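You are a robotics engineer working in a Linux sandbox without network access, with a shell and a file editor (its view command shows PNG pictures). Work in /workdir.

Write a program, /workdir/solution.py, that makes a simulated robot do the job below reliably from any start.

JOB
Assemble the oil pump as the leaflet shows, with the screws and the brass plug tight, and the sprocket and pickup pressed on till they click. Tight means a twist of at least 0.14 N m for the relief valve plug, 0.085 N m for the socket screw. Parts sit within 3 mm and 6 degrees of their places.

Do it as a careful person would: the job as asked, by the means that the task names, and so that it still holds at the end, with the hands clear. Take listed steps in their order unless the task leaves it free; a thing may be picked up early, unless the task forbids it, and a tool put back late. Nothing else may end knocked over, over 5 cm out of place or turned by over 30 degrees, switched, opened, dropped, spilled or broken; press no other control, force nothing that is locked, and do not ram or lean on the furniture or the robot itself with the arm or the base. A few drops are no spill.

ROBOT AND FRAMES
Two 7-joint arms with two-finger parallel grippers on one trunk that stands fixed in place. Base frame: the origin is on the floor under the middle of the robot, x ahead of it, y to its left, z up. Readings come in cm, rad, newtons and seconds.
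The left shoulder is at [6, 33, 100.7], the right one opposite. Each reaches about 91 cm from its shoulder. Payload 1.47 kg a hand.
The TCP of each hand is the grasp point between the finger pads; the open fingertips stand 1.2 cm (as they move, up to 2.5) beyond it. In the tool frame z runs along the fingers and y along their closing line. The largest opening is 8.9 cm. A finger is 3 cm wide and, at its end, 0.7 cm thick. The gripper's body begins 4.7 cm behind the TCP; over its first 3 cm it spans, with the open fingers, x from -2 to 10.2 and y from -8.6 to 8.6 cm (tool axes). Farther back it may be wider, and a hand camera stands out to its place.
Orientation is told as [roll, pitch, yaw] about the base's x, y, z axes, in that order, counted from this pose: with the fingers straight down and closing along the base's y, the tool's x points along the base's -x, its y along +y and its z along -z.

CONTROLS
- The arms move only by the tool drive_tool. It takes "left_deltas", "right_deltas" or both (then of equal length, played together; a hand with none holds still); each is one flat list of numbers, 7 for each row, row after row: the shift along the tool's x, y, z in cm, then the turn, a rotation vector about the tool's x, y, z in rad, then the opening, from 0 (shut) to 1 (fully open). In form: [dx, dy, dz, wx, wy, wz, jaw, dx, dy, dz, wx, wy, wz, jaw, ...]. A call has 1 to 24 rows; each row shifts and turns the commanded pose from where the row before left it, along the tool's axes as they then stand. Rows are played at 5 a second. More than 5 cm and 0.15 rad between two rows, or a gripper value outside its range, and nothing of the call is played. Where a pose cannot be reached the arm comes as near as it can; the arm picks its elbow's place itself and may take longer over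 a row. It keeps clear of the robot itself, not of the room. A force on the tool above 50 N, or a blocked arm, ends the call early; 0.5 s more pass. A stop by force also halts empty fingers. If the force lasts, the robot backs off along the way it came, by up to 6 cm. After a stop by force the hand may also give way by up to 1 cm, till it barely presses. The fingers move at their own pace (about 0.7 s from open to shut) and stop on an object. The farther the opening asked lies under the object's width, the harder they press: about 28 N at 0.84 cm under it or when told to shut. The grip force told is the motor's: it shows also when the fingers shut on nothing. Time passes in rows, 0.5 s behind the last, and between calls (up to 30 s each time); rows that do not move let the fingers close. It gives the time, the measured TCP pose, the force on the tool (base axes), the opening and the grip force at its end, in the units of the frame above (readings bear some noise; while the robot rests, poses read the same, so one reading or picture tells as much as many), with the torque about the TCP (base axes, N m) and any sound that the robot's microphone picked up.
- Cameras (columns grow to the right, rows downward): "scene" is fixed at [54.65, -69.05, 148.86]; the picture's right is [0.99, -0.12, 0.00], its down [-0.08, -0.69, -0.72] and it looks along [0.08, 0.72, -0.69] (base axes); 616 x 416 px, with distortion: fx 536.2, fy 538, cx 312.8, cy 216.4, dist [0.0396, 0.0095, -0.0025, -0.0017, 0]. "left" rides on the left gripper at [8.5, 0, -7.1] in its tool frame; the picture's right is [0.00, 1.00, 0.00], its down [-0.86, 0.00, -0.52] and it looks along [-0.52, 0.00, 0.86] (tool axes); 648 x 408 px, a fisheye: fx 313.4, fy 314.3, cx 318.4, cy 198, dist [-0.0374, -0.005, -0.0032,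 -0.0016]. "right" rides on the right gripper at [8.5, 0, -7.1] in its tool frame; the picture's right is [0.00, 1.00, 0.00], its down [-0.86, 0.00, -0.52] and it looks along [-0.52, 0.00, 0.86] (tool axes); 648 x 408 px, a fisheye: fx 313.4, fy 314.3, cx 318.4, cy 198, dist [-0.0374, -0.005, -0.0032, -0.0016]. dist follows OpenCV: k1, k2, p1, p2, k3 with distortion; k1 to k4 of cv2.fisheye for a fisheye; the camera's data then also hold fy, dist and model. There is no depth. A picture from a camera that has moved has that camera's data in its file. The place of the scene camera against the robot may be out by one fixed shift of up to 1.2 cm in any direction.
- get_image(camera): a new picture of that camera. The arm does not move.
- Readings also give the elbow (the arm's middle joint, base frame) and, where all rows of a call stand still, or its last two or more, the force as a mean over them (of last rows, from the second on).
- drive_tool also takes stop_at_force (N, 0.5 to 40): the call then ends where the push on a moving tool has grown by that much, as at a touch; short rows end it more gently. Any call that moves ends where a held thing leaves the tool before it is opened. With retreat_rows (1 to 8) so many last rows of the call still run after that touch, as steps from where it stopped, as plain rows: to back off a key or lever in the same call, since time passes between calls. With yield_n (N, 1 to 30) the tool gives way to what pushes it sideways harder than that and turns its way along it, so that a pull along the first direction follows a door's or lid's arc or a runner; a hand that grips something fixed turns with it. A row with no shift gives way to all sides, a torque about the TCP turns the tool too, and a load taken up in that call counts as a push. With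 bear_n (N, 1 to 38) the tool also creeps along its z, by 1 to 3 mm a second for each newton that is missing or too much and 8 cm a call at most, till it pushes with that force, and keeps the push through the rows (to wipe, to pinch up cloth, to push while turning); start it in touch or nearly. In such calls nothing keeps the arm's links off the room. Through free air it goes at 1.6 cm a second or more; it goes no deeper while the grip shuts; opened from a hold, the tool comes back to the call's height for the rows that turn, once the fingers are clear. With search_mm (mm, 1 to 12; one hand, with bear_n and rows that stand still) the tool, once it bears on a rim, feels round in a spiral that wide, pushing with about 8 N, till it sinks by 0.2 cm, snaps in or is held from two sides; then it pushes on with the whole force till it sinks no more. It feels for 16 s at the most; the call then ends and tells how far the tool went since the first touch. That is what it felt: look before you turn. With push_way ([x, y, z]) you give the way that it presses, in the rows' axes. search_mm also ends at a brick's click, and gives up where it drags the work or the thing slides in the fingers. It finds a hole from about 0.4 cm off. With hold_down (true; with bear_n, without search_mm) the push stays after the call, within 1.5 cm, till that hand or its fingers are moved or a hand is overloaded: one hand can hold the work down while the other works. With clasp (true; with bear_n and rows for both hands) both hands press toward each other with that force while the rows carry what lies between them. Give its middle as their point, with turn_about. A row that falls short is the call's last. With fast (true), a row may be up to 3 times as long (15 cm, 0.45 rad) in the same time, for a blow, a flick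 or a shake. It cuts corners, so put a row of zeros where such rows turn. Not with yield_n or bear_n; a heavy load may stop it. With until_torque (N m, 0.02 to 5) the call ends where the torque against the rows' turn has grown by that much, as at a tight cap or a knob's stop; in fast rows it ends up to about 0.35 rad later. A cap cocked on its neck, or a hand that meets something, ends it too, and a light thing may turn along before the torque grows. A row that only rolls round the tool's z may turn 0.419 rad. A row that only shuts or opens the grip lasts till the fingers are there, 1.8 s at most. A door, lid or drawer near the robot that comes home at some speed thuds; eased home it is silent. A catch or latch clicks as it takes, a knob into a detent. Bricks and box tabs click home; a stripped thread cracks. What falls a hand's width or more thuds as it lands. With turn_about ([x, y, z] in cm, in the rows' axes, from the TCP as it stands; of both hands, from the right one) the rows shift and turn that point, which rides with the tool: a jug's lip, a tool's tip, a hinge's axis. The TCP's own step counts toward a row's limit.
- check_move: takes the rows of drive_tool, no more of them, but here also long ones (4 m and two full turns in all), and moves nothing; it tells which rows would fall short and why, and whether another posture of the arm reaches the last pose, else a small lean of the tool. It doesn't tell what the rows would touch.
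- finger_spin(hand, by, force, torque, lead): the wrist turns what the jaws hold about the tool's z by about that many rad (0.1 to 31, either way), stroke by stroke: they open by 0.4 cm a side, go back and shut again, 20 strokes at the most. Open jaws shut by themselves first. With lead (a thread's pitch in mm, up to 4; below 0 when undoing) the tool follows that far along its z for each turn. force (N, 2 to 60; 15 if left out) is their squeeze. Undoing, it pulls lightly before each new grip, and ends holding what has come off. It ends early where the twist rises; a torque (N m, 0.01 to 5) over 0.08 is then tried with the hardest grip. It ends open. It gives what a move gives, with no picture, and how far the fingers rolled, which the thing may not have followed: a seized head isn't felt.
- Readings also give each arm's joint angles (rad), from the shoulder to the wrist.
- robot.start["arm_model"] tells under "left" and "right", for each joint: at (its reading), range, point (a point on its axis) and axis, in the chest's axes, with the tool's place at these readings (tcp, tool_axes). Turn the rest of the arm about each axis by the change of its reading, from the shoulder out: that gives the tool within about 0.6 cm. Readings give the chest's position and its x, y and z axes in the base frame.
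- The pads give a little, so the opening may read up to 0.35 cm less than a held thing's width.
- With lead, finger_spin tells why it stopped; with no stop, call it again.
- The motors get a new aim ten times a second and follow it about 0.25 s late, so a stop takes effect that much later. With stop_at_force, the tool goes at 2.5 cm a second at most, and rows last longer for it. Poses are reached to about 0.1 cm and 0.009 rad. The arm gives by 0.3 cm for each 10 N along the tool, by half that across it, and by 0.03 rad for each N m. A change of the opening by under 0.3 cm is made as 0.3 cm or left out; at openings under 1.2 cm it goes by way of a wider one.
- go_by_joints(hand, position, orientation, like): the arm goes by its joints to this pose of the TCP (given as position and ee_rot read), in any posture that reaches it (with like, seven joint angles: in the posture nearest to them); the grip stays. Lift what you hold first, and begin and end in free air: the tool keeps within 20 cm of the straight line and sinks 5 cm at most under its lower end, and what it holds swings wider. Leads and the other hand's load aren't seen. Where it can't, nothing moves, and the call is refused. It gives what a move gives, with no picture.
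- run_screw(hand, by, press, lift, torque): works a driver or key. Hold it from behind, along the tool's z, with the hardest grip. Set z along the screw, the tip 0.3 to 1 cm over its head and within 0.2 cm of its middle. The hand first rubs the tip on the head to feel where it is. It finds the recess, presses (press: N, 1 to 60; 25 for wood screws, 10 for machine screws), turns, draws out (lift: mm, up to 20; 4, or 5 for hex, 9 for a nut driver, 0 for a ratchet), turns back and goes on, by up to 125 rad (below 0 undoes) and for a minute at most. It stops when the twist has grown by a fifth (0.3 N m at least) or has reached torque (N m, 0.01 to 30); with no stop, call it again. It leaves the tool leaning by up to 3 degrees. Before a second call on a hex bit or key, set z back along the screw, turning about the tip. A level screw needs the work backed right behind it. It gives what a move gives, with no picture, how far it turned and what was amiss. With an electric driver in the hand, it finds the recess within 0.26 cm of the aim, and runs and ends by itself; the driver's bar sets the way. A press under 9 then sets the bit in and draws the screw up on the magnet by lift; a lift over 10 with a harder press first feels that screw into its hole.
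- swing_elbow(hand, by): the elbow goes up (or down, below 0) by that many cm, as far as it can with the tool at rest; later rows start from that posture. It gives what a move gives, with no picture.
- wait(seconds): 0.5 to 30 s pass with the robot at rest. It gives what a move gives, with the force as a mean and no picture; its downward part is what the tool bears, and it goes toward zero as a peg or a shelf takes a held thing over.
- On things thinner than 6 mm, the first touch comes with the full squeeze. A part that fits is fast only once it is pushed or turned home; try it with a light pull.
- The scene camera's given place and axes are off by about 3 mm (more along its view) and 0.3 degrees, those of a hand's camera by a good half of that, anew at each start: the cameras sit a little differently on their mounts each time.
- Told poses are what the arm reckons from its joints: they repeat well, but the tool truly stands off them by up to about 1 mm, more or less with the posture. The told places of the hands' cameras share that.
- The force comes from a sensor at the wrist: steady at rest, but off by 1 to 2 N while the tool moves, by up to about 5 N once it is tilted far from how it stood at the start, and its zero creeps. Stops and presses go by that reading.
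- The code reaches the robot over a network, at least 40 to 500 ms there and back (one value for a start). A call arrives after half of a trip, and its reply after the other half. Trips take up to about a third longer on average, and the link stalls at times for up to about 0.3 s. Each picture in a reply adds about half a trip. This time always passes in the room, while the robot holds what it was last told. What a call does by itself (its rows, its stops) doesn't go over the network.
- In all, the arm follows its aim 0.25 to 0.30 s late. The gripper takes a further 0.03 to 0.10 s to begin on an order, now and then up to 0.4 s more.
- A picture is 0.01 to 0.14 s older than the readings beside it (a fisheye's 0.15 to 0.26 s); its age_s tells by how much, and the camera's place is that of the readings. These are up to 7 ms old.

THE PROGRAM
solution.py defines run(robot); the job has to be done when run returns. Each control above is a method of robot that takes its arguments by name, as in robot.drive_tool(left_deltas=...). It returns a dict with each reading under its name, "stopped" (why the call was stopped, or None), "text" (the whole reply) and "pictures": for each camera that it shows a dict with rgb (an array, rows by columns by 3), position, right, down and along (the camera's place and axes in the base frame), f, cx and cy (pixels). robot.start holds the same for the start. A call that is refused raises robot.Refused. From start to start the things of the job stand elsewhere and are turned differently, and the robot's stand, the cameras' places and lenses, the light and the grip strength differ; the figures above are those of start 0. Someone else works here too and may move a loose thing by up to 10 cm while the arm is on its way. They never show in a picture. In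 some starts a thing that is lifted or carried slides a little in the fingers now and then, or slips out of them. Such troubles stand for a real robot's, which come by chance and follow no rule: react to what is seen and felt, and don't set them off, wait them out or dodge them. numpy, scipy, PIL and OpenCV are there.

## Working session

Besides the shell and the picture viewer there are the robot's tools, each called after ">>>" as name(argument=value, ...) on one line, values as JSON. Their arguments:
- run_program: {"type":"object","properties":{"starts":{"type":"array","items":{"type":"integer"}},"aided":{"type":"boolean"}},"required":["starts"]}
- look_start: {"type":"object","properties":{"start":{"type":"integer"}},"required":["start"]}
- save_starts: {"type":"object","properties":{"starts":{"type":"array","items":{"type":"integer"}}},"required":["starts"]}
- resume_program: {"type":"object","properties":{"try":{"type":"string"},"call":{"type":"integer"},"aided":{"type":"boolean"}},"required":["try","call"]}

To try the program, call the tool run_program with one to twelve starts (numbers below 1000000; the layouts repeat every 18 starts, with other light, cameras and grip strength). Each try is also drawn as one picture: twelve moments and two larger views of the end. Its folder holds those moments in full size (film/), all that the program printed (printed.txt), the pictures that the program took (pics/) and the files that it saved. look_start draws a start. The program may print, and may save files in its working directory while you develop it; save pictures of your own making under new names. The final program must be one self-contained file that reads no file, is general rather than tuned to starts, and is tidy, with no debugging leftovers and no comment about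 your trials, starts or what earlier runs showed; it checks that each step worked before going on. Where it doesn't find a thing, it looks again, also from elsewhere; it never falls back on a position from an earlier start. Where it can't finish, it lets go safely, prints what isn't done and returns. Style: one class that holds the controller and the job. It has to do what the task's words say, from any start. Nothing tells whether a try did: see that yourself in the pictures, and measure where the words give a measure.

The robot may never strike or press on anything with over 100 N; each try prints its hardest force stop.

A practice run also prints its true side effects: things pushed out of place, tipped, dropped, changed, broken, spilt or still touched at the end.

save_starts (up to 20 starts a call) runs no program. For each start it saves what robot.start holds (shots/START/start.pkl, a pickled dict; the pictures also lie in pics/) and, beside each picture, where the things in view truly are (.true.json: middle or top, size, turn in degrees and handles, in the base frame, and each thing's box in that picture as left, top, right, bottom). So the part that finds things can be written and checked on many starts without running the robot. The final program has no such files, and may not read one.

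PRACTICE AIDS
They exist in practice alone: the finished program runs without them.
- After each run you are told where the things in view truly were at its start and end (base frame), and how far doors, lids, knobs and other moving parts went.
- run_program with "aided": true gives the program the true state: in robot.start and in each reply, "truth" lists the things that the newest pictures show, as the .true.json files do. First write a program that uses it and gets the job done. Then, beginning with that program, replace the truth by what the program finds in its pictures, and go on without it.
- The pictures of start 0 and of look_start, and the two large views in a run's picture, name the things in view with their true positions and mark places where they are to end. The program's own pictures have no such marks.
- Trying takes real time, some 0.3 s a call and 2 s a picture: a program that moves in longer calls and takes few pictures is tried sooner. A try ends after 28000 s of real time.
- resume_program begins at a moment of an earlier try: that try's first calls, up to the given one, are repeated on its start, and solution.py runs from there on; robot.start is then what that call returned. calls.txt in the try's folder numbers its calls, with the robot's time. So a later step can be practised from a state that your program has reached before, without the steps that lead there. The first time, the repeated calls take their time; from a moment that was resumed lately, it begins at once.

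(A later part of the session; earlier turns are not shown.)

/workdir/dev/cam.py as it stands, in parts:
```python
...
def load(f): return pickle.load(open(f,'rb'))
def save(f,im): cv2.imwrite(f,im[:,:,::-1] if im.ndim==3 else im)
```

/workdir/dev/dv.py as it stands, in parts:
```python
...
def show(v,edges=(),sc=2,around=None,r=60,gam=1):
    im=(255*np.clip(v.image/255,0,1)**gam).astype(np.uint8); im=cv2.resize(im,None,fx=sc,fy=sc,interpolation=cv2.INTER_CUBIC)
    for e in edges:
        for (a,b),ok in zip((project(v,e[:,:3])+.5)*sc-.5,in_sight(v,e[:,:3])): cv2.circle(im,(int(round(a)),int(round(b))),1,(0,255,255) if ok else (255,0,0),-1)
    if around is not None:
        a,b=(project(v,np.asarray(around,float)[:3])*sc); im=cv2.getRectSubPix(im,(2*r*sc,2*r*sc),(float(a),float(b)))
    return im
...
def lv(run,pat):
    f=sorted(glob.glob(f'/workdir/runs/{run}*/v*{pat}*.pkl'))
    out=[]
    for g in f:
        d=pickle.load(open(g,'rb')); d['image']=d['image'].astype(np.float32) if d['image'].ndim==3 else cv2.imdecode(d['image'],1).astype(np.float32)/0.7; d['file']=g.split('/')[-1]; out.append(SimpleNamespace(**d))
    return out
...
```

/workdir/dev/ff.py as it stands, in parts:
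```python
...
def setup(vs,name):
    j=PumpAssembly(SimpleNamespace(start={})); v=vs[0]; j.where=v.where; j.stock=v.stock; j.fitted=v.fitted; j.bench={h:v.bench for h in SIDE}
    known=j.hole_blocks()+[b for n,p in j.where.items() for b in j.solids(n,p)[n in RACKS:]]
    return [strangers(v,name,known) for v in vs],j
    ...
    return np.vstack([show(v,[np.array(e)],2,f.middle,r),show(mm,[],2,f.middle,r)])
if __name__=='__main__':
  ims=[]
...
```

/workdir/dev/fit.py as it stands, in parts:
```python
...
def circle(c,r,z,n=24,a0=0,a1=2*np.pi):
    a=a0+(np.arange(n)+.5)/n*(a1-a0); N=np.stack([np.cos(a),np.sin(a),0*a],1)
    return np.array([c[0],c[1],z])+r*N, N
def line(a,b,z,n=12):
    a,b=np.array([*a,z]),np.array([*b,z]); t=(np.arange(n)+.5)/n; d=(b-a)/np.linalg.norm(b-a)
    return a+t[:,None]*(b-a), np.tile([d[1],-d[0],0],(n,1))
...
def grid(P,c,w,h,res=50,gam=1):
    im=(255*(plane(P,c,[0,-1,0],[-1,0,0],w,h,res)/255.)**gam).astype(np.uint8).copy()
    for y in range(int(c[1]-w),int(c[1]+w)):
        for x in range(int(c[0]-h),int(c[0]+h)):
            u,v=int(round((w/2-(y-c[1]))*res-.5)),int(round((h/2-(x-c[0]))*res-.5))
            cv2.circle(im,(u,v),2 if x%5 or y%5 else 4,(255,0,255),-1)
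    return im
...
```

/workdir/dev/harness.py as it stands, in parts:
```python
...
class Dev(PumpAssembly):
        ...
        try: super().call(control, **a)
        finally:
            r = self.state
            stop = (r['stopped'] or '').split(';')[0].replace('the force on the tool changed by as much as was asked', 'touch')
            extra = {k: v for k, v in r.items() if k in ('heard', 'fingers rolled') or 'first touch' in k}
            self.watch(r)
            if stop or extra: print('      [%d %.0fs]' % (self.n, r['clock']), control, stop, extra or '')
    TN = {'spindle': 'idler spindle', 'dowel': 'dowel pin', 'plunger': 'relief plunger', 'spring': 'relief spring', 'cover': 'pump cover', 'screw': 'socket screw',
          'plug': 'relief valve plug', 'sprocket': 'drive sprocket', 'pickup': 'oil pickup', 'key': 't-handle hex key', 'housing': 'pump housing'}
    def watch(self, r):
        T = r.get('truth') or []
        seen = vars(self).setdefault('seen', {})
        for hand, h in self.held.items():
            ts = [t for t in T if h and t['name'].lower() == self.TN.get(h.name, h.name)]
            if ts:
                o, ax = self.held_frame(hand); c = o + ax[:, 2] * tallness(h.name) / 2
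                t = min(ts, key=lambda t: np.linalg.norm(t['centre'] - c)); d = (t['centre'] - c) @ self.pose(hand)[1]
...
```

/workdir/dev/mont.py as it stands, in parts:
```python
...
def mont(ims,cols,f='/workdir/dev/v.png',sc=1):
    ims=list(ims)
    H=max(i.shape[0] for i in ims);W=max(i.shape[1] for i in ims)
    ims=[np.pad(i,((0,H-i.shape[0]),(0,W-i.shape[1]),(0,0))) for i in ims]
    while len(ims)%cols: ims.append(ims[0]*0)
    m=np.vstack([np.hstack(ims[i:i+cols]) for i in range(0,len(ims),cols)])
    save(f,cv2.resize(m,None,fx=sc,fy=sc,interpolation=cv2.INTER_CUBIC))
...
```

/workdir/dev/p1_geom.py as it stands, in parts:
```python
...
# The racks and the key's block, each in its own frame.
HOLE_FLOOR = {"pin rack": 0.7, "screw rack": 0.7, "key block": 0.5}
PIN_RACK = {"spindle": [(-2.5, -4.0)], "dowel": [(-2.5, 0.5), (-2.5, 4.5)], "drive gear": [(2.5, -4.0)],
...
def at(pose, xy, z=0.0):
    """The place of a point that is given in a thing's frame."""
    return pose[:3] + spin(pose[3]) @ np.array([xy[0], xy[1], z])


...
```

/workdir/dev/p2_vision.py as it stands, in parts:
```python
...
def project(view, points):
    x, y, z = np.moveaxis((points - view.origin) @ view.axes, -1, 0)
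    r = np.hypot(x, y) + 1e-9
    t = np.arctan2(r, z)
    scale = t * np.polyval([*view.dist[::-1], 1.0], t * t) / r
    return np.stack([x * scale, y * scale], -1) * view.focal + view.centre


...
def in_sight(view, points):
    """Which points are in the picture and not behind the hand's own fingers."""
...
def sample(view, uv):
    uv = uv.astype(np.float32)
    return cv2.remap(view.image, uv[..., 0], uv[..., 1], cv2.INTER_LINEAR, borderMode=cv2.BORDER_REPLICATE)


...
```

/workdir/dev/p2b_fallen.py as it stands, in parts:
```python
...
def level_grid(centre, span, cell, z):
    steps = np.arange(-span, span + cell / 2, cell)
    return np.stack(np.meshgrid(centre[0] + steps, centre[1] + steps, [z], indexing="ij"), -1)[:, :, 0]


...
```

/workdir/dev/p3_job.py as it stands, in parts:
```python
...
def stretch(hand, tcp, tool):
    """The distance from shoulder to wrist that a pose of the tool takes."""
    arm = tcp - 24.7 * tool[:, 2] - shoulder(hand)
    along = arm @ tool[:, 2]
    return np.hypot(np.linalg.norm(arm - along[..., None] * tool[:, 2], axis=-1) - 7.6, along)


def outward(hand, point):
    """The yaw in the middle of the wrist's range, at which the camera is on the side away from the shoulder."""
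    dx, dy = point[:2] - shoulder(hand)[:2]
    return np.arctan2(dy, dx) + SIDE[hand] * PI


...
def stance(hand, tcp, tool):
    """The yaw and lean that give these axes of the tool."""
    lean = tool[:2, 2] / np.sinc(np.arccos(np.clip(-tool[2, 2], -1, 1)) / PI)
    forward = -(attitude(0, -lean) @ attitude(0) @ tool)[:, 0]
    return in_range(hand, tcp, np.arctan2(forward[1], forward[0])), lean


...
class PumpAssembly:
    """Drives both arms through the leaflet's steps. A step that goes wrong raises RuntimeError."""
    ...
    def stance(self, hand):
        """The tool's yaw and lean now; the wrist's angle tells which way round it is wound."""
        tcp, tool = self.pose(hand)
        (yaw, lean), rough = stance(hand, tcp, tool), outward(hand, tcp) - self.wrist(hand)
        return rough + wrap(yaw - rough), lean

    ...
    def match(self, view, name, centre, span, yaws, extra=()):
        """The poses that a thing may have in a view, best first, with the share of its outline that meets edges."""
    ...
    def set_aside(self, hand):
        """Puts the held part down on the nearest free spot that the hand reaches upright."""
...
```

```bash
cd /workdir/runs && sh() { grep -v "match\[\|^      \[.*touch\|== mark\|true\[\|press \|MOVED" $1/log.txt | sed 's/  */ /g; s/the commanded pose.*//' | cut -c1-150 | awk -v n="## $2" -v m=$3 '/^## /{on=($0==n)} on{if(c++<m)print}'; }; sh 029_start117 screw 22;  sh 029_start117 "drive gear" 22; sh 029_start117 dowel 6; sh 029_start117 plunger 8; sh 029_start117 pickup 22
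```

```text
## screw
 grip right screw 0.84 [-0.04 0.76 1.32] [0.01 0. 4.13]
DROP screw 0.08 [ 58.88 -18.04 84.11] ([58.9, -18.1, 75.8], 0)
 round[413] screw [ 58.88 -18.04 75. ] 0.55 [ 46.1 -25.99 74.41] tilt 82 TRUE ([58.9, -25.3, 75.8], 0)
 round[423] screw [58. 0. 75.] 0.66 [58.98 14.91 76.82] tilt 16 TRUE ([58.9, -18.1, 75.8], 0)
 round[433] screw [58.98 14.91 76.82] 0.72 [59.1 14.74 76.79] tilt 17 TRUE ([58.9, -18.1, 75.8], 0)
 plan_pick right aside 0.2 pitch 18 [0. 0. 1.78] open 1.9 True 4s
 grip right screw 1.2 [-0.41 0.34 0.02] [-0.03 0. 3.78]
 gauge [ 0.01 -0.01 -0.43]
!! the screw does not go into its place
 gauge [ 0. 0. -0.29]
 inserted screw rack 0.45 of 0.75 calls 108 [0.03 0.33]
 round[772] screw [ 58.84 -18.07 75. ] 0.43 [ 47.71 -28.18 75.37] tilt 11 TRUE ([58.9, -28.9, 75.8], 0)
 round[782] screw [58. 0. 75.] 0.38 [ 57.44 -17.61 75.94] tilt 82 TRUE ([59.1, -18.0, 75.8], 21)
 round[792] screw [58. 20. 75.] 0.47 [47.77 9.48 74.4 ] tilt 82 TRUE ([59.1, -18.0, 75.8], 21)
 round[802] screw [ 58. -20. 75.] 0.49 [ 47.69 -11.48 74.37] tilt 82 TRUE ([59.1, -18.0, 75.8], 21)
 round[812] screw [70. 0. 75.] 0.39 [77.56 16.19 75.14] tilt 123 TRUE ([59.1, -18.0, 75.8], 21)
 round[822] screw [70. 20. 75.] 0.44 [87.69 3.35 74.39] tilt 82 TRUE ([59.1, -18.0, 75.8], 21)
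 round[832] screw [ 70. -20. 75.] 0.61 [ 58.71 -17.55 76.93] tilt 16 TRUE ([59.1, -18.0, 75.8], 21)
 round[842] screw [ 58.71 -17.55 76.93] 0.55 [ 58.72 -17.65 76.84] tilt 28 TRUE ([59.1, -18.0, 75.8], 21)
 plan_pick right aside 2.7 pitch 0 [0. 0. 1.78] open 1.9 True 9s
 grip right screw 1.15 [-0.91 0.28 0.5 ] [-0.98 -0. 3.53]
## drive gear
 grip left drive gear 1.2 [ 0.48 -1.35 0.32] [-0.05 -0.01 7.53]
 [1825 2830s] drive_tool {'heard': 'thud, thud'}
 [1826 2832s] wait {'heard': 'thud'}
DROP drive gear 0.65 [60.76 3.11 85.96] ([40.0, 75.3, 1.9], 90)
 round[1843] drive gear [60.76 3.11 75. ] 0.59 [47.11 17.85 76.47] tilt 38 TRUE ([43.4, 78.7, 1.9], 90)
 round[1853] drive gear [58. 0. 75.] 0.59 [47.37 21.18 76.44] tilt 33 TRUE ([43.4, 78.7, 1.9], 90)
 round[1863] drive gear [58. 20. 75.] 0.57 [47.08 29.6 76.48] tilt 40 TRUE ([43.4, 78.7, 1.9], 90)
 round[1873] drive gear [ 58. -20. 75.] 0.55 [ 46.95 -24.9 75.88] tilt 90 TRUE ([43.4, 78.7, 1.9], 90)
 round[1883] drive gear [70. 0. 75.] 0.67 [ 87.28 -10.98 76.48] tilt 44 TRUE ([43.4, 78.7, 1.9], 90)
 round[1893] drive gear [ 87.28 -10.98 76.48] 0.60 [ 87.45 -10.92 76.44] tilt 33 TRUE ([43.4, 78.7, 1.9], 90)
 plan_pick left None 0s
 plan_pick right aside -0.7 pitch 60 [-0.7 0. 1.66] open 5.2 False 1s
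!! the right hand met something on its way to the drive gear
 round[1911] drive gear [ 87.45 -10.92 75. ] 0.69 [ 88.72 -11.48 76.44] tilt 33 TRUE ([43.4, 78.7, 1.9], 90)
 round[1921] drive gear [ 88.72 -11.48 76.44] 0.58 [ 88.9 -11.43 76.49] tilt 31 TRUE ([43.4, 78.7, 1.9], 90)
 plan_pick left None 0s
 plan_pick right aside -0.5 pitch 60 [0. 0. 1.66] open 5.2 False 1s
!! the right hand met something on its way to the drive gear
 round[1939] drive gear [ 88.9 -11.43 75. ] 0.67 [ 89.23 -11.54 76.49] tilt 31 TRUE ([43.4, 78.7, 1.9], 90)
 round[1949] drive gear [ 89.23 -11.54 76.49] 0.58 [ 89.45 -11.41 76.49] tilt 31 TRUE ([43.4, 78.7, 1.9], 90)
 plan_pick left None 0s
## dowel
 grip left dowel 0.79 [ 0.96 -1.89 -0.26] [-0. -0. 3.95]
DROP dowel 0.03 [58.97 19.07 83.94] ([59.0, 18.9, 75.9], 0)
 round[1993] dowel [58.97 19.07 75. ] 0.55 [47.73 7.25 74.35] tilt 90 TRUE ([59.0, 18.9, 75.9], 0)
 round[2003] dowel [58. 0. 75.] 0.65 [51.21 -8.03 74.36] tilt 90 TRUE ([59.0, 18.9, 75.9], 0)
 round[2013] dowel [51.21 -8.03 74.36] 0.58 [51.51 -7.91 74.35] tilt 90 TRUE ([59.0, 18.9, 75.9], 0)
## plunger
 grip left plunger 1.2 [ 2.75 -2.45 0.12] [-0.01 -0. 3.61]
DROP plunger 0.48 [61.86 6.7 83.79] ([62.2, 9.2, 74.6], 90)
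 round[2251] plunger [61.86 6.7 75. ] 0.76 [62.1 9.31 74.51] tilt 90 TRUE ([62.2, 9.2, 74.6], 90)
 round[2261] plunger [62.1 9.31 74.51] 0.74 [62.12 9.29 74.51] tilt 90 TRUE ([62.2, 9.2, 74.6], 90)
 plan_pick left aside 2.4 pitch 0 [0. 0. 2.04] open 2.1 False 16s
 grip left plunger 1.15 [ 0.68 -2.29 -0.69] [1.47 0. 2.05]
 laid [52.7 8. 74.66] pitch -0
## pickup
 grip right pickup 3.41 [-0.04 0.58 -1.34] [-0.01 -0.01 8.05]
DROP pickup 0.17 [ 63.22 -21.4 88.02] ([63.9, -23.9, 77.9], 0)
 round[2793] pickup [ 63.22 -21.4 75. ] 0.85 [ 63.79 -23.88 79.17] tilt 0 TRUE ([63.9, -23.9, 77.9], 0)
 round[2803] pickup [ 63.79 -23.88 79.17] 0.75 [ 63.85 -23.91 79.17] tilt 0 TRUE ([63.9, -23.9, 77.9], 0)
 plan_pick right aside 2.1 pitch 0 [0. 0. 1.74] open 4.3 True 8s
 grip right pickup 3.41 [-0.68 0.51 -1.35] [-0. -0. 7.76]
 inserted screw rack 0.71 of 0.75 calls 8 [-0.02 0.05]
 round[2833] pickup [ 63.87 -23.87 75. ] 0.57 [ 47.61 -20.67 75.4 ] tilt 79 TRUE ([63.9, -23.9, 77.9], 0)
 round[2843] pickup [58. 0. 75.] 0.58 [76.43 12.23 75.3 ] tilt 80 TRUE ([63.9, -23.9, 77.9], 0)
 round[2853] pickup [58. 20. 75.] 0.57 [47.66 32.84 75.38] tilt 79 TRUE ([63.9, -23.9, 77.9], 0)
 round[2863] pickup [ 58. -20. 75.] 0.83 [ 63.9 -23.89 79.17] tilt 0 TRUE ([63.9, -23.9, 77.9], 0)
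 round[2873] pickup [ 63.9 -23.89 79.17] 0.74 [ 63.85 -23.82 79.17] tilt 0 TRUE ([63.9, -23.9, 77.9], 0)
 plan_pick right aside -2.0 pitch 0 [-0.7 0. 1.74] open 4.3 True 11s
 grip right pickup 3.36 [-0.59 1.01 -1.1 ] [-0.75 -0.02 7.68]
 inserted screw rack 0.78 of 0.75 calls 3 [-0.01 -0.03]
 round[2898] pickup [ 63.87 -23.87 75. ] 0.57 [ 47.35 -19.76 75.4 ] tilt 79 TRUE ([63.9, -23.9, 77.9], 0)
 round[2908] pickup [58. 0. 75.] 0.56 [77.57 12.4 75.38] tilt 79 TRUE ([63.9, -23.9, 77.9], 0)
 round[2918] pickup [58. 20. 75.] 0.57 [47.67 32.87 75.4 ] tilt 79 TRUE ([63.9, -23.9, 77.9], 0)
 round[2928] pickup [ 58. -20. 75.] 0.83 [ 63.78 -23.85 79.17] tilt 0 TRUE ([63.9, -23.9, 77.9], 0)
 round[2938] pickup [ 63.78 -23.85 79.17] 0.74 [ 63.8 -23.76 79.17] tilt 0 TRUE ([63.9, -23.9, 77.9], 0)
 plan_pick right aside -1.3 pitch 0 [-0.7 0. 1.74] open 4.3 True 10s
```

```bash
cd /workdir/runs && sh() { grep -v "match\[\|^      \[.*touch\|== mark\|true\[\|press \|MOVED" $1/log.txt | sed 's/  */ /g; s/the commanded pose.*//' | cut -c1-150 | awk -v n="## $2" -v m=$3 -v s=${4:-0} '/^## /{on=($0==n)} on{c++; if(c<=m&&c>s)print}'; }; sh 029_start117 plunger 16 8;  sh 029_start117 spring 7; sh 029_start117 key 14; sh 029_start118 "drive gear" 4;  sh 029_start118 plug 8; sh 029_start118 plunger 16; sh 029_start118 "idler gear" 12;  sh 029_start118 cover 16; sh 029_start118 key 12
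```

```text
 round[2284] plunger [52.7 8. 75. ] 0.73 [52.54 8.02 74.51] tilt 90 TRUE ([52.7, 8.0, 74.6], 90)
 round[2294] plunger [52.54 8.02 74.51] 0.78 [52.55 8.04 74.51] tilt 90 TRUE ([52.7, 8.0, 74.6], 90)
 plan_pick left aside 0.5 pitch 72 [-1.05 0. 2.19] open 2.1 True 15s
 grip left plunger 1.15 [ 0.42 -1.9 -1.09] [-0.61 0. 3.53]
 inserted pin rack 0.19 of 0.20 calls 5 [ 0.03 -0.04]
 round[2320] plunger [63.95 23.05 75. ] 0.50 [67.22 38.85 74.51] tilt 90 TRUE ([64.0, 23.0, 75.6], 180)
 round[2330] plunger [58. 0. 75.] 0.50 [58.58 -8.02 79.53] tilt 80 TRUE ([64.0, 23.0, 75.6], 180)
 round[2340] plunger [58. 20. 75.] 0.32 [72.65 38.81 74.54] tilt 90 TRUE ([64.0, 23.0, 75.6], 180)
## spring
 grip left spring 1.15 [-0.08 -0.94 -1.11] [0.02 0. 3.84]
DROP spring 0.03 [64.05 19.01 83.87] ([73.4, 17.2, 74.6], 90)
 round[4019] spring [64.05 19.01 75. ] 0.66 [73.44 17.38 74.51] tilt 90 TRUE ([73.4, 17.2, 74.6], 90)
 round[4029] spring [73.44 17.38 74.51] 0.52 [73.4 17.28 74.53] tilt 90 TRUE ([73.4, 17.2, 74.6], 90)
 plan_pick left aside -2.7 pitch 0 [0. 0. 2.04] open 3.3 False 5s
 [4032 8064s] drive_tool stopped in row 2 (left hand): the held thing left the tool 
## key
 grip right key 1.61 [-0.13 0.05 -2.49] [-0.03 0.02 10.59]
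 [4256 8455s] drive_tool {'heard': 'thud, thud, thud'}
DROP key 0.41 [ 64.08 -13.62 90.49] None
 round[4271] key [ 64.08 -13.62 75. ] 0.62 [ 47.71 -16.43 75.31] tilt 160 TRUE None
 round[4281] key [ 47.71 -16.43 75.31] 0.51 [49.43 -7.36 77.11] tilt 71 TRUE None
 plan_pick right aside 0.0 pitch -18 [-0.7 0. 1.76] open 1.4 False 1s
 grip right key 1.39 [-0.13 -0.05 -1.93] None
!! the right hand did not get hold of the key
 round[4304] key [49.43 -7.36 75. ] 0.56 [47.53 7.84 75.39] tilt 172 TRUE None
 round[4314] key [58. 0. 75.] 0.49 [71.9 7.27 75.59] tilt 81 TRUE None
 round[4324] key [58. 20. 75.] 0.52 [71.94 8.61 74.72] tilt 87 TRUE None
 round[4334] key [ 58. -20. 75.] 0.57 [ 46.9 -23.36 75.09] tilt 123 TRUE None
 round[4344] key [70. 0. 75.] 0.49 [75.12 8.42 75.04] tilt 119 TRUE None
## drive gear
 grip left drive gear 1.19 [1.16 0.74 0.47] [0.04 0.01 7.53]
DROP drive gear 0.65 [60.71 3.08 85.82] ([56.5, 9.2, 75.9], 90)
 round[469] drive gear [60.71 3.08 75. ] 0.84 [57.4 9.55 75.76] tilt 90 TRUE ([56.5, 9.2, 75.9], 90)
## plug
 grip right plug 2.41 [ 0.74 0.67 -0.8 ] [ 0.01 -0. 3.51]
DROP plug 0.58 [ 61.56 -11.68 83.75] ([62.3, -14.4, 75.0], 0)
 round[1010] plug [ 61.56 -11.68 75. ] 0.62 [ 62.38 -14.29 75.21] tilt 44 TRUE ([62.3, -14.4, 75.0], 0)
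 round[1020] plug [ 62.38 -14.29 75.21] 0.81 [ 62.24 -14.48 75.15] tilt 0 TRUE ([62.3, -14.4, 75.0], 0)
 plan_pick right aside 1.0 pitch 0 [-0.7 0. 1.79] open 3.3 True 5s
 grip right plug 2.66 [ 0.82 0.58 -0.65] [-0.66 -0. 3.14]
 inserted screw rack 0.52 of 0.55 calls 10 [-0.04 -0.06]
## plunger
 grip left plunger 1.19 [-0.56 0.96 -0.29] [0.03 0.01 3.61]
DROP plunger 0.48 [61.92 6.54 83.72] ([59.5, 10.6, 74.6], 90)
 round[1647] plunger [61.92 6.54 75. ] 0.57 [59.47 10.54 74.58] tilt 90 TRUE ([59.5, 10.6, 74.6], 90)
 round[1657] plunger [58. 0. 75.] 0.50 [59.72 10.38 74.58] tilt 90 TRUE ([59.5, 10.6, 74.6], 90)
 round[1667] plunger [58. 20. 75.] 0.69 [62.3 6.45 74.54] tilt 90 TRUE ([59.5, 10.6, 74.6], 90)
 round[1677] plunger [62.3 6.45 74.54] 0.30 [62.17 5.44 75. ] tilt 53 TRUE ([59.5, 10.6, 74.6], 90)
 round[1687] plunger [59.47 10.54 74.58] 0.52 [59.47 10.71 74.79] tilt 105 TRUE ([59.5, 10.6, 74.6], 90)
 plan_pick left aside 2.0 pitch 0 [1.05 0. 1.8 ] open 3.1 False 13s
!! the left hand met something on its way to the plunger
 round[1705] plunger [59.47 10.71 75. ] 0.62 [59.49 10.52 74.54] tilt 90 TRUE ([59.5, 10.6, 74.6], 90)
 round[1715] plunger [59.49 10.52 74.54] 0.51 [59.5 10.72 74.81] tilt 73 TRUE ([59.5, 10.6, 74.6], 90)
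 plan_pick left aside 2.0 pitch 0 [1.05 0. 1.8 ] open 3.0 False 13s
!! the left hand met something on its way to the plunger
 round[1733] plunger [59.5 10.72 75. ] 0.57 [59.53 10.54 74.54] tilt 90 TRUE ([59.5, 10.6, 74.6], 90)
 round[1743] plunger [58. 0. 75.] 0.50 [59.7 10.38 74.58] tilt 90 TRUE ([59.5, 10.6, 74.6], 90)
## idler gear
 plan left idler gear 176.0 [15. -1.] False
 plan left idler gear 176.0 [15. -1.] False
 plan left idler gear 176.0 [15. -1.] False
 plan left idler gear 176.0 [15. -1.] False
 grip left idler gear 3.67 [-0.37 0.29 -1.07] [-1.13 0. 3.77]
Traceback (most recent call last):
 File "solution.py", line 1770, in run
 else: hand=j.fetch(name)
 ~~~~~~~^^^^^^
 File "solution.py", line 1010, in fetch
 self.set_aside(hand)
## cover
 plan left cover 90.0 [-0. -0.] True
 plan left cover 91.0 [ 0. -0.] True
 plan left cover 91.0 [ 0. -0.] True
 plan left cover 91.0 [ 0. -0.] True
 plan left cover 91.0 [ 0. -0.] True
 plan left cover 91.0 [ 0. -0.] True
 plan left cover 91.0 [ 0. -0.] True
 grip left cover 2.41 [-0.69 -0.27 -0.96] [1.65 0.01 3.52]
 inspect [ 1.6 -0.02 3.52] [-0.06 -0.03 0.01] [ 0. -0. 0.02]
DROP cover 0.42 [64.47 11.55 84.28] ([68.6, 12.0, 76.3], 16)
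 round[3443] cover [64.47 11.55 75. ] 0.90 [68.33 12.07 75.34] tilt 16 TRUE ([68.6, 12.0, 76.3], 16)
 round[3453] cover [68.33 12.07 75.34] 0.89 [68.36 12.16 75.37] tilt 16 TRUE ([68.6, 12.0, 76.3], 16)
 plan_pick left aside 0.3 pitch 0 [-1.05 0. 2.04] open 3.3 True 1s
 grip left cover 2.41 [-0.3 -0.7 -0.72] [-1.46 1.62 3.48]
 laid [52.7 14. 76.5] pitch 45
## key
 grip right key 1.58 [1.08 1.51 1.02] [ 0.05 -0.04 10.54]
 [3505 7528s] drive_tool {'heard': 'thud'}
DROP key 0.41 [ 64.03 -13.64 90.63] None
 round[3521] key [ 64.03 -13.64 75. ] 0.60 [ 47.83 -13.87 75.33] tilt 159 TRUE None
 round[3531] key [ 47.83 -13.87 75.33] 0.49 [51.83 -5.9 80.69] tilt 43 TRUE None
 plan_pick right aside -0.1 pitch 0 [0. 0. 1.66] open 5.2 False 3s
 grip right key 5.15 [1.26 1.39 1.27] None
!! the right hand did not get hold of the key
 round[3554] key [51.83 -5.9 75. ] 0.53 [49.81 16.47 78.03] tilt 75 TRUE None
 round[3564] key [58. 0. 75.] 0.54 [49.17 20.89 79.16] tilt 56 TRUE None
 round[3574] key [58. 20. 75.] 0.60 [47.65 15.79 75.34] tilt 160 TRUE None
```

```bash
cd /workdir/dev && cat > fg.py <<'EOF'
exec(open('/workdir/dev/ff.py').read().split("if __name__")[0])
import re
def cases(run):
    out=[]; fs=sorted(glob.glob(f'/workdir/runs/{run}/v*round*.pkl')); ns=np.array([int(f.split('/')[-1][1:5]) for f in fs]); drop=None
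    for l in open(f'/workdir/runs/{run}/log.txt'):
        if l.startswith('DROP') or l.startswith('!!'): drop=0 if l[0]=='D' else 99
        m=re.match(r'\s+round\[(\d+)\] ([a-z ]+) \[([^\]]*)\]',l)
        if m:
            k=int(np.flatnonzero(ns==int(m[1]))[0]); drop=(drop or 0)+1
            out.append(SimpleNamespace(run=run,n=int(m[1]),name=m[2],place=np.array(m[3].split(),float),files=fs[k-2:k+1],close='round9' in fs[k],idx=drop))
    return out
def views(c):
    vs=[]
    for g in c.files:
        d=pickle.load(open(g,'rb')); d['image']=cv2.imdecode(d['image'],1).astype(np.float32)/0.7; vs.append(SimpleNamespace(**d))
    return vs
def maskim(m): return np.repeat((np.clip(m.image[...,:1],-1,1)*m.image[...,1:]+1)*110,3,2).astype(np.uint8)
EOF
cat > /tmp/a.py <<'EOF'
exec(open('/workdir/dev/fg.py').read())
ims=[]
for run,n in (('029_start118',3521),('029_start118',1687),('029_start117',413)):
    c=[c for c in cases(run) if c.n==n][0]; vs=views(c); ms,j=setup(vs,c.name)
    ims+=[show(v,[],1) for v in vs]
    if n!=413: ims+=[maskim(m) for m in ms]
mont(ims,3,sc=0.75)
EOF
python3 /tmp/a.py
```

```text
(no output)
```

View /workdir/dev/v.png

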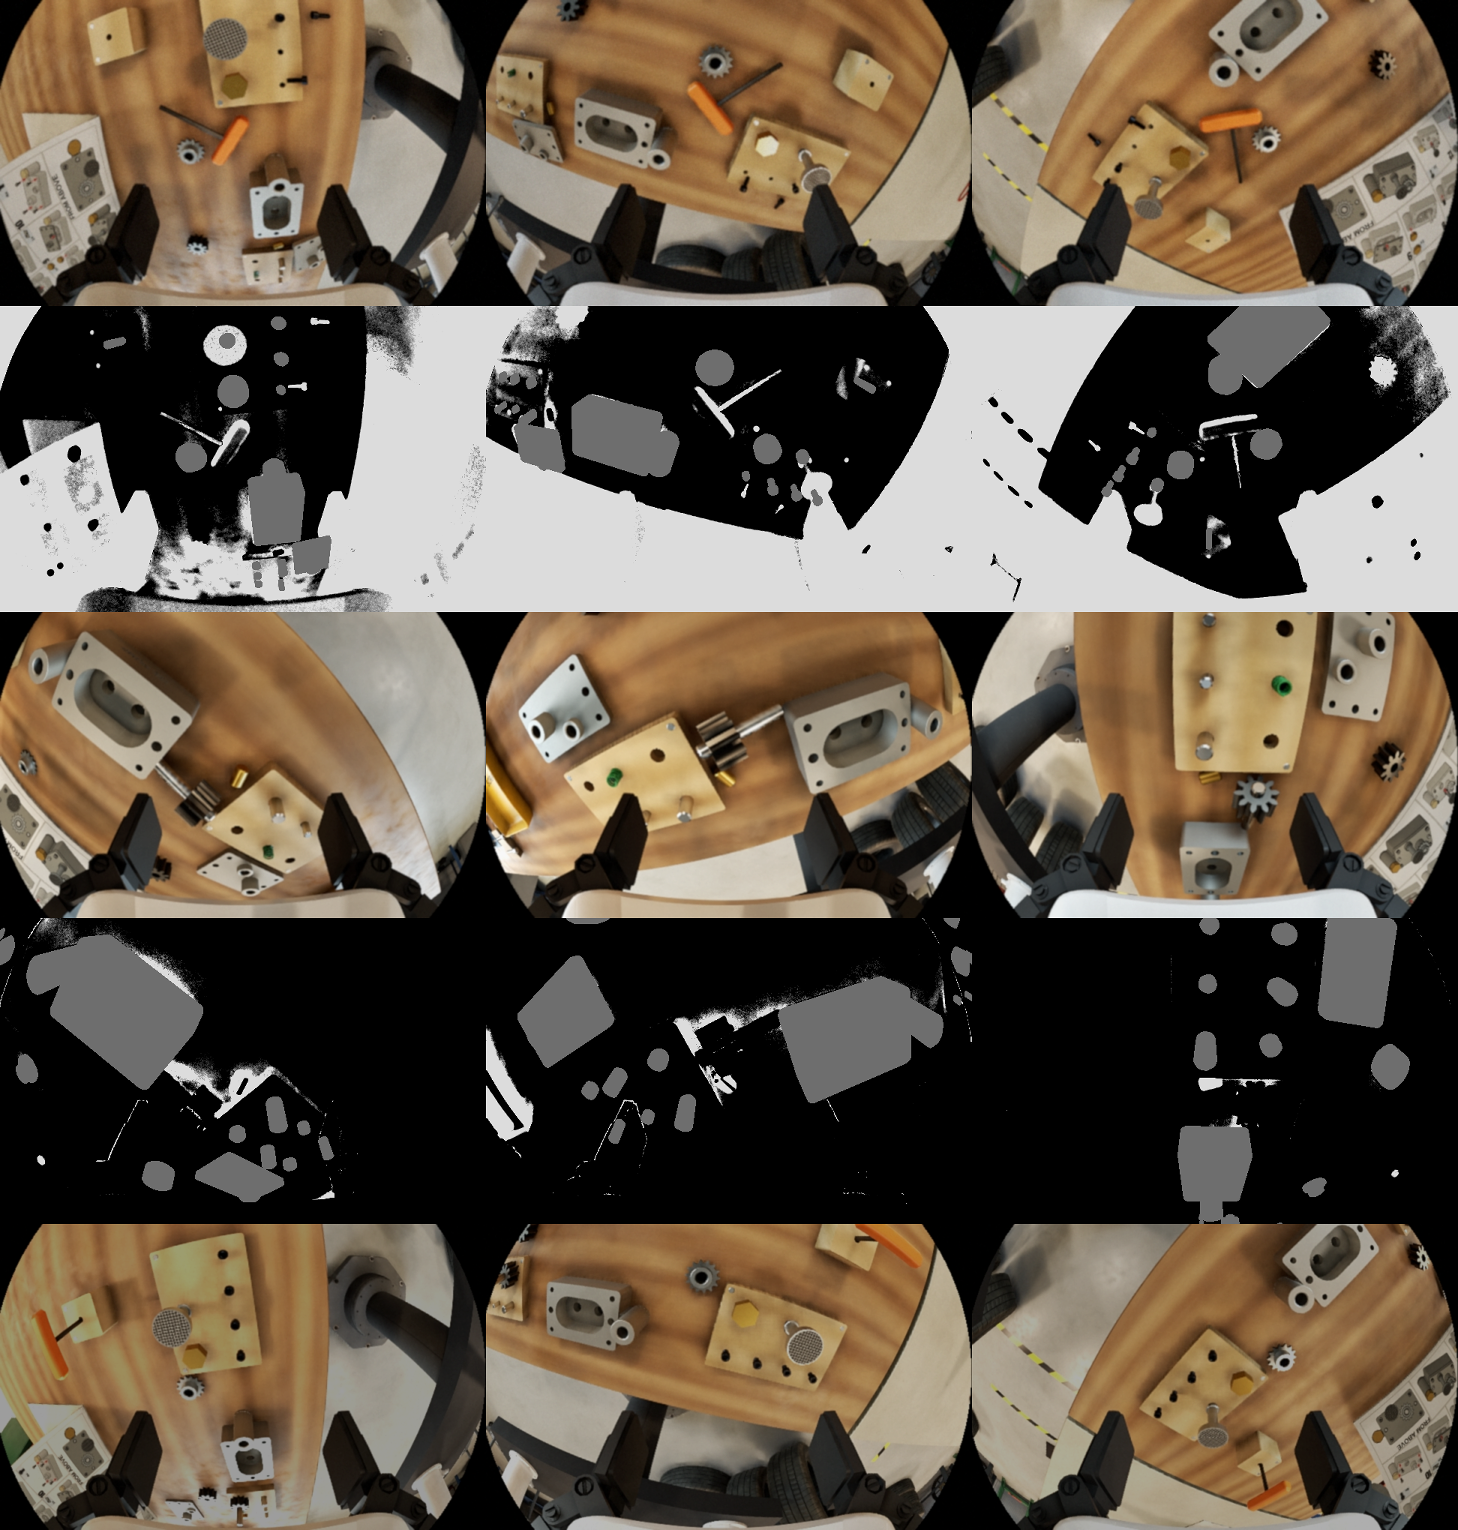

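```bash
cd /workdir/dev && cat > /tmp/a.py <<'EOF'
exec(open('/workdir/dev/fg.py').read())
import matplotlib; matplotlib.use('Agg'); import matplotlib.pyplot as P
def col(v):
    light=np.log(v.image+4); c=light-light[...,1:2]*np.float32([1,0,1]); b=np.vstack([level_grid((62,y),12,0.5,74) for y in (-14,14)])
    return SimpleNamespace(image=c-np.median(sample(SimpleNamespace(image=c),project(v,b))[in_sight(v,b)],0))
S={k:[] for k in ('wood','plug','plunger','spring','key','spindle')}
for run in ('029_start117','029_start118'):
  for c in cases(run)[::3]+[c for c in cases(run) if c.name in('key','plunger','spring')][:14]:
    for v in views(c):
        C=col(v); T=v.truth or []
        g=level_grid((62,-3),13,0.4,74).reshape(-1,3); g=np.vstack([g,g+[0,20,0],g-[0,18,0]]); ms,j=setup([v],'dowel')
        ok=in_sight(v,g)&(sample(ms[0],project(v,g)[None])[0,:,1]>.9)
        for t in T: ok&=np.linalg.norm(project(v,g)-project(v,np.array(t['centre'])),axis=1)>320*max(t['size'])*.7/np.linalg.norm(t['centre']-v.origin)*(t['name']!='pump housing')
        if c.name!='key': S['wood'].append(sample(C,project(v,g[ok])[None])[0][::7]) if ok.any() else 0
        for n in('plug','plunger','spring','spindle'):
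            for t in T:
                p=np.array(t['centre'])+np.random.uniform(-.3,.3,(12,3))
                if t['name']==TN[n] and (t['tilt']>60 and t['tilt']<120 or n=='plug') and in_sight(v,p).all(): S[n].append(sample(C,project(v,p)[None])[0])
        if v.stock['key']:
            p=np.array([at(v.where['key block'],(0,y),10.1) for y in np.linspace(-2.5,2.5,10)])+np.random.uniform(-.3,.3,(10,3))
            if in_sight(v,p).all(): S['key'].append(sample(C,project(v,p)[None])[0])
f,ax=P.subplots(1,2,figsize=(13,6))
for (k,a),cc in zip(S.items(),('tan','r','m','g','b','k')):
    if a:
        a=np.vstack(a); ax[0].plot(a[:,0],a[:,2],'.',ms=1.5,c=cc,label=k); ax[1].plot(a[:,1],a[:,2],'.',ms=1.5,c=cc)
ax[0].legend(markerscale=8); ax[0].grid(); ax[1].grid(); ax[0].set_xlim(-.8,.8); ax[0].set_ylim(-1.5,.7); ax[1].set_ylim(-1.5,.7); P.tight_layout(); P.savefig('v.png',dpi=85)
EOF
python3 /tmp/a.py
```

```text
Traceback (most recent call last):
  File "/tmp/a.py", line 2, in <module>
    import matplotlib; matplotlib.use('Agg'); import matplotlib.pyplot as P
    ^^^^^^^^^^^^^^^^^
ModuleNotFoundError: No module named 'matplotlib'
```

```bash
cd /workdir/dev && python3 - <<'EOF'
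s=open('/tmp/a.py').read()
s=s.replace("import matplotlib; matplotlib.use('Agg'); import matplotlib.pyplot as P\n","")
s=s[:s.index("f,ax=P.subplots")]+'''
im=np.full((550,1100,3),255,np.uint8)
for y in np.arange(-1.4,.7,.2): r=int((0.7-y)*250); cv2.line(im,(0,r),(1100,r),(220,220,220)); cv2.putText(im,'%.1f'%y,(0,r),0,.4,(0,0,0))
for x in np.arange(-.8,.81,.2): c=int((x+.9)*300); cv2.line(im,(c,0),(c,550),(220,220,220)); cv2.putText(im,'%.1f'%x,(c,545),0,.4,(0,0,0))
for x in np.arange(-2,1.1,.5): c=int(560+(x+2)*170); cv2.line(im,(c,0),(c,550),(220,220,220)); cv2.putText(im,'%.1f'%x,(c,545),0,.4,(0,0,0))
for (k,a),cc in zip(S.items(),((200,170,120),(255,0,0),(255,0,255),(0,170,0),(0,0,255),(0,0,0))):
    if a:
        for r,b,u in np.vstack(a):
            cv2.circle(im,(int((r+.9)*300),int((.7-u)*250)),1,cc,-1); cv2.circle(im,(int(560+(b+2)*170),int((.7-u)*250)),1,cc,-1)
save('/workdir/dev/v.png',im)
'''
open('/tmp/a.py','w').write(s)
EOF
python3 /tmp/a.py
```

```text
(no output)
```

View /workdir/dev/v.png

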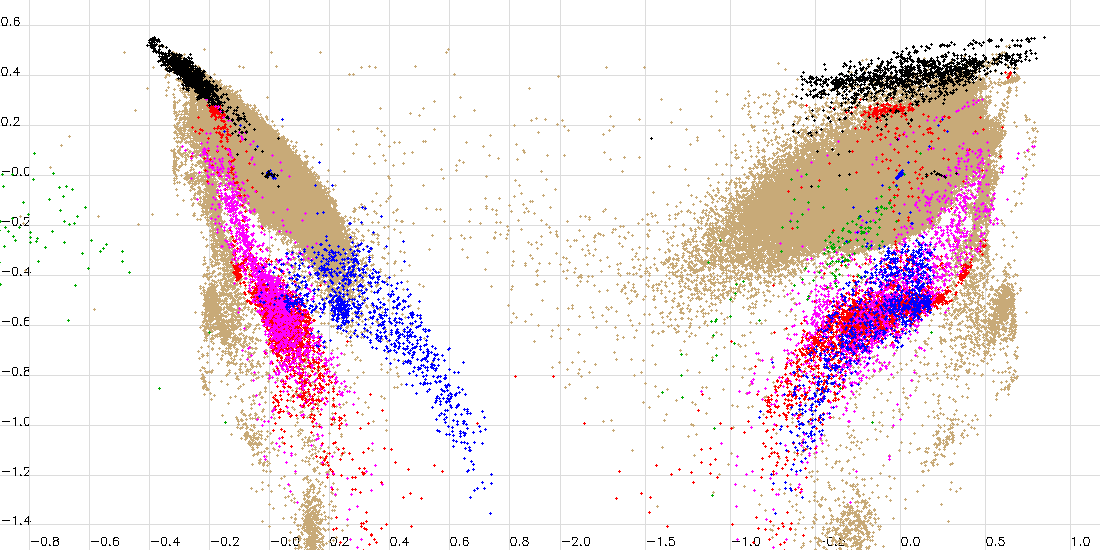

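```bash
cd /workdir/runs && grep -A22 "## idler gear" 029_start118/log.txt | grep -v "plan left\|\^\^" | cut -c1-170 | tail -14; grep -A30 "## cover" 029_start117/log.txt | grep -v "plan left\|\^\^" | cut -c1-150 | head -12; python3 - <<'EOF'
import pickle,numpy as np
np.set_printoptions(precision=1,suppress=True)
for r,m in (('118','e7'),('117','e9')):
    d=pickle.load(open(f'/workdir/runs/029_start{r}/mark_{m}.pkl','rb')); print(d['where'],d['n'],d['stock'])
EOF
```

```text
   grip left idler gear 3.67 [-0.37  0.29 -1.07] [-1.13  0.    3.77]
      true[3324 7089s] idler gear [ 0.01 -0.08  0.03] tilt 0 w 3.67 F 27.9
      true[3325 7092s] idler gear [ 0.01 -0.08 -0.16] tilt 8 w 3.74 F 27.8
Traceback (most recent call last):
  File "solution.py", line 1770, in run
    else: hand=j.fetch(name)
  File "solution.py", line 1010, in fetch
    self.set_aside(hand)
  File "solution.py", line 996, in set_aside
    self.travel(hand, poise(hand, self.held[hand], pose[:3] + way + 0.7 * UP, pose[3]))
  File "solution.py", line 691, in travel
    raise RuntimeError(f"the {hand} arm fell short of its aim")
RuntimeError: the left arm fell short of its aim
RESULT idler gear ERR RuntimeError('the left arm fell short of its aim')
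## cover
    match[4203] cover 1.0 [79.45 22.38 73.82  4.81] 0.05 0.08
    match[4203] cover 11.0 [82.39 11.28 73.67  9.4 ] 0.20 0.30
    match[4206] cover 1.0 [79.41 22.34 74.05  4.63] 0.08 0.12
    match[4206] cover 11.0 [89.54 22.42 73.18  4.34] 0.22 0.32
    match[4209] cover 1.0 [79.38 22.49 73.73  4.71] 0.09 0.13
    match[4209] cover 11.0 [75.48 26.27 74.28  4.67] 0.24 0.36
    match[4212] cover 1.0 [79.55 22.08 73.93  4.54] 0.05 0.09
    match[4212] cover 11.0 [75.42 25.73 74.35  1.53] 0.26 0.37
    match[4215] cover 20 [73.52  9.14 74.05  4.79] 0.74 1.08
    match[4222] cover 20 [73.46  9.11 73.89  4.79] 0.79 1.13
    match[4226] cover 1.0 [73.54  9.15 73.99  4.79] 0.48 0.70
{'screw rack': array([ 61.5, -23.5,  74. ,  -0. ]), 'pin rack': array([61.5, 18.4, 74. ,  0. ]), 'cover': array([71.7, 22.2, 73.7,  4.7]), 'housing': array([60.1, -0.8, 74. , -1.6]), 'idler gear': array([78.1, 13. , 74. ,  0.6]), 'sprocket': array([76.9, -9.9, 74. ,  0.1]), 'key block': array([ 75.5, -26.5,  73.9,  -0. ])} 3314 {'spindle': [(-2.5, -4.0)], 'dowel': [(-2.5, 4.5)], 'drive gear': [], 'spring': [], 'plunger': [], 'screw': [(-2.6, 1.8), (-2.6, -1.8), (-2.6, -5.4)], 'plug': [(2.4, 4.8)], 'pickup': [], 'key': [(0.0, 0.0)]}
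{'screw rack': array([ 61.5, -23.5,  74. ,  -0. ]), 'cover': array([78.4, 22.2, 74.1,  4.7]), 'housing': array([60.1, -0.8, 74. , -1.6]), 'pin rack': array([61.5, 18.6, 73.9, -0. ]), 'key block': array([ 75.3, -26.6,  74.2,  -0. ]), 'idler gear': array([67. ,  9.7, 74. ,  0.3]), 'sprocket': array([ 64.4, -10.1,  73.9,   0.3])} 4199 {'spindle': [], 'dowel': [(-2.5, 4.5)], 'drive gear': [], 'spring': [], 'plunger': [], 'screw': [(-2.6, 1.8), (-2.6, -1.8), (-2.6, -5.4)], 'plug': [(2.4, 4.8)], 'pickup': [], 'key': [(0.0, 0.0)]}
```

```bash
cd /workdir/runs && grep -E "^ *(332[3-7])\b" 029_start118/calls.txt | cut -c1-700; tail -n 3 029_start118/calls.txt | cut -c1-200; grep -A12 "## idler gear" 029_start118/log.txt | cut -c1-150
```

```text
3323 7089.3 s wait
3324 7089.5 s get_image
3325 7091.8 s drive_tool
3326 7093.7 s drive_tool
3327 7094.8 s wait
3702 8103.0 s wait
3703 8103.9 s drive_tool
3704 8105.1 s wait
## idler gear
    plan left idler gear 176.0 [15. -1.] False
    match[3317] idler gear 1.0 [78.06 12.77 74.    0.55] 0.95 1.30
    plan left idler gear 176.0 [15. -1.] False
    plan left idler gear 176.0 [15. -1.] False
    plan left idler gear 176.0 [15. -1.] False
   grip left idler gear 3.67 [-0.37  0.29 -1.07] [-1.13  0.    3.77]
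      true[3324 7089s] idler gear [ 0.01 -0.08  0.03] tilt 0 w 3.67 F 27.9
      true[3325 7092s] idler gear [ 0.01 -0.08 -0.16] tilt 8 w 3.74 F 27.8
Traceback (most recent call last):
  File "solution.py", line 1770, in run
    else: hand=j.fetch(name)
               ~~~~~~~^^^^^^
```

```bash
cd /workdir/dev && cat > /tmp/a.py <<'EOF'
exec(open('/workdir/dev/dv.py').read())
v=lv('029_start118','3324')[0]; d=pickle.load(open('/workdir/runs/029_start118/mark_e7.pkl','rb'))
j=PumpAssembly(SimpleNamespace(start={})); vars(j).update(d); j.where=v.where; j.held={'left':v.held,'right':None}
j.pose=lambda h:(v.tcp,v.tool); j.stance=lambda h:stance(h,v.tcp,v.tool); j.width=lambda h:3.67; j.busy='left'
def follow(h,route,*a,**k):
    for r in route: print(r.tcp,np.degrees(r.yaw),r.lean,stretch(h,r.tcp,r.tool),np.degrees(outward(h,r.tcp)))
    raise SystemExit
j.follow=follow; print(v.tcp,stance('left',v.tcp,v.tool),stretch('left',v.tcp,v.tool)); j.set_aside('left')
EOF
python3 /tmp/a.py; grep -n "stretch\|MAX_STRETCH" p3_job.py | wc -l
```

```text
[78.2  12.81 77.96] (np.float64(3.070392212243145), array([ 0.26 , -0.016])) 61.422411165613326
[78.2  12.81 81.23] 175.9205152113683 [ 0.26  -0.016] 61.46847270405869 164.37688814755973
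[72.255 12.484 81.23 ] 175.92051521136827 [ 0.26  -0.016] 55.90346423427101 162.7947716221198
[72.255 12.484 78.63 ] 175.92051521136827 [ 0.26  -0.016] 55.84687171656848 162.7947716221198
6
```

```bash
cd /workdir/dev && cat > /tmp/a.py <<'EOF'
exec(open('/workdir/dev/dv.py').read())
for v in lv('029_start118','331')+lv('029_start118','3324'): print(v.file,[(t['name'],t['centre']) for t in v.truth if np.linalg.norm(np.subtract(t['centre'][:2],(72,12)))<8])
EOF
python3 /tmp/a.py
```

```text
v3317_.pkl [('idler gear', [78.1, 12.8, 75.1]), ('pump cover', [71.0, 12.8, 75.3])]
v3324_grip idler gear.pkl [('idler gear', [78.1, 12.9, 75.1]), ('pump cover', [71.0, 12.8, 75.3])]
```

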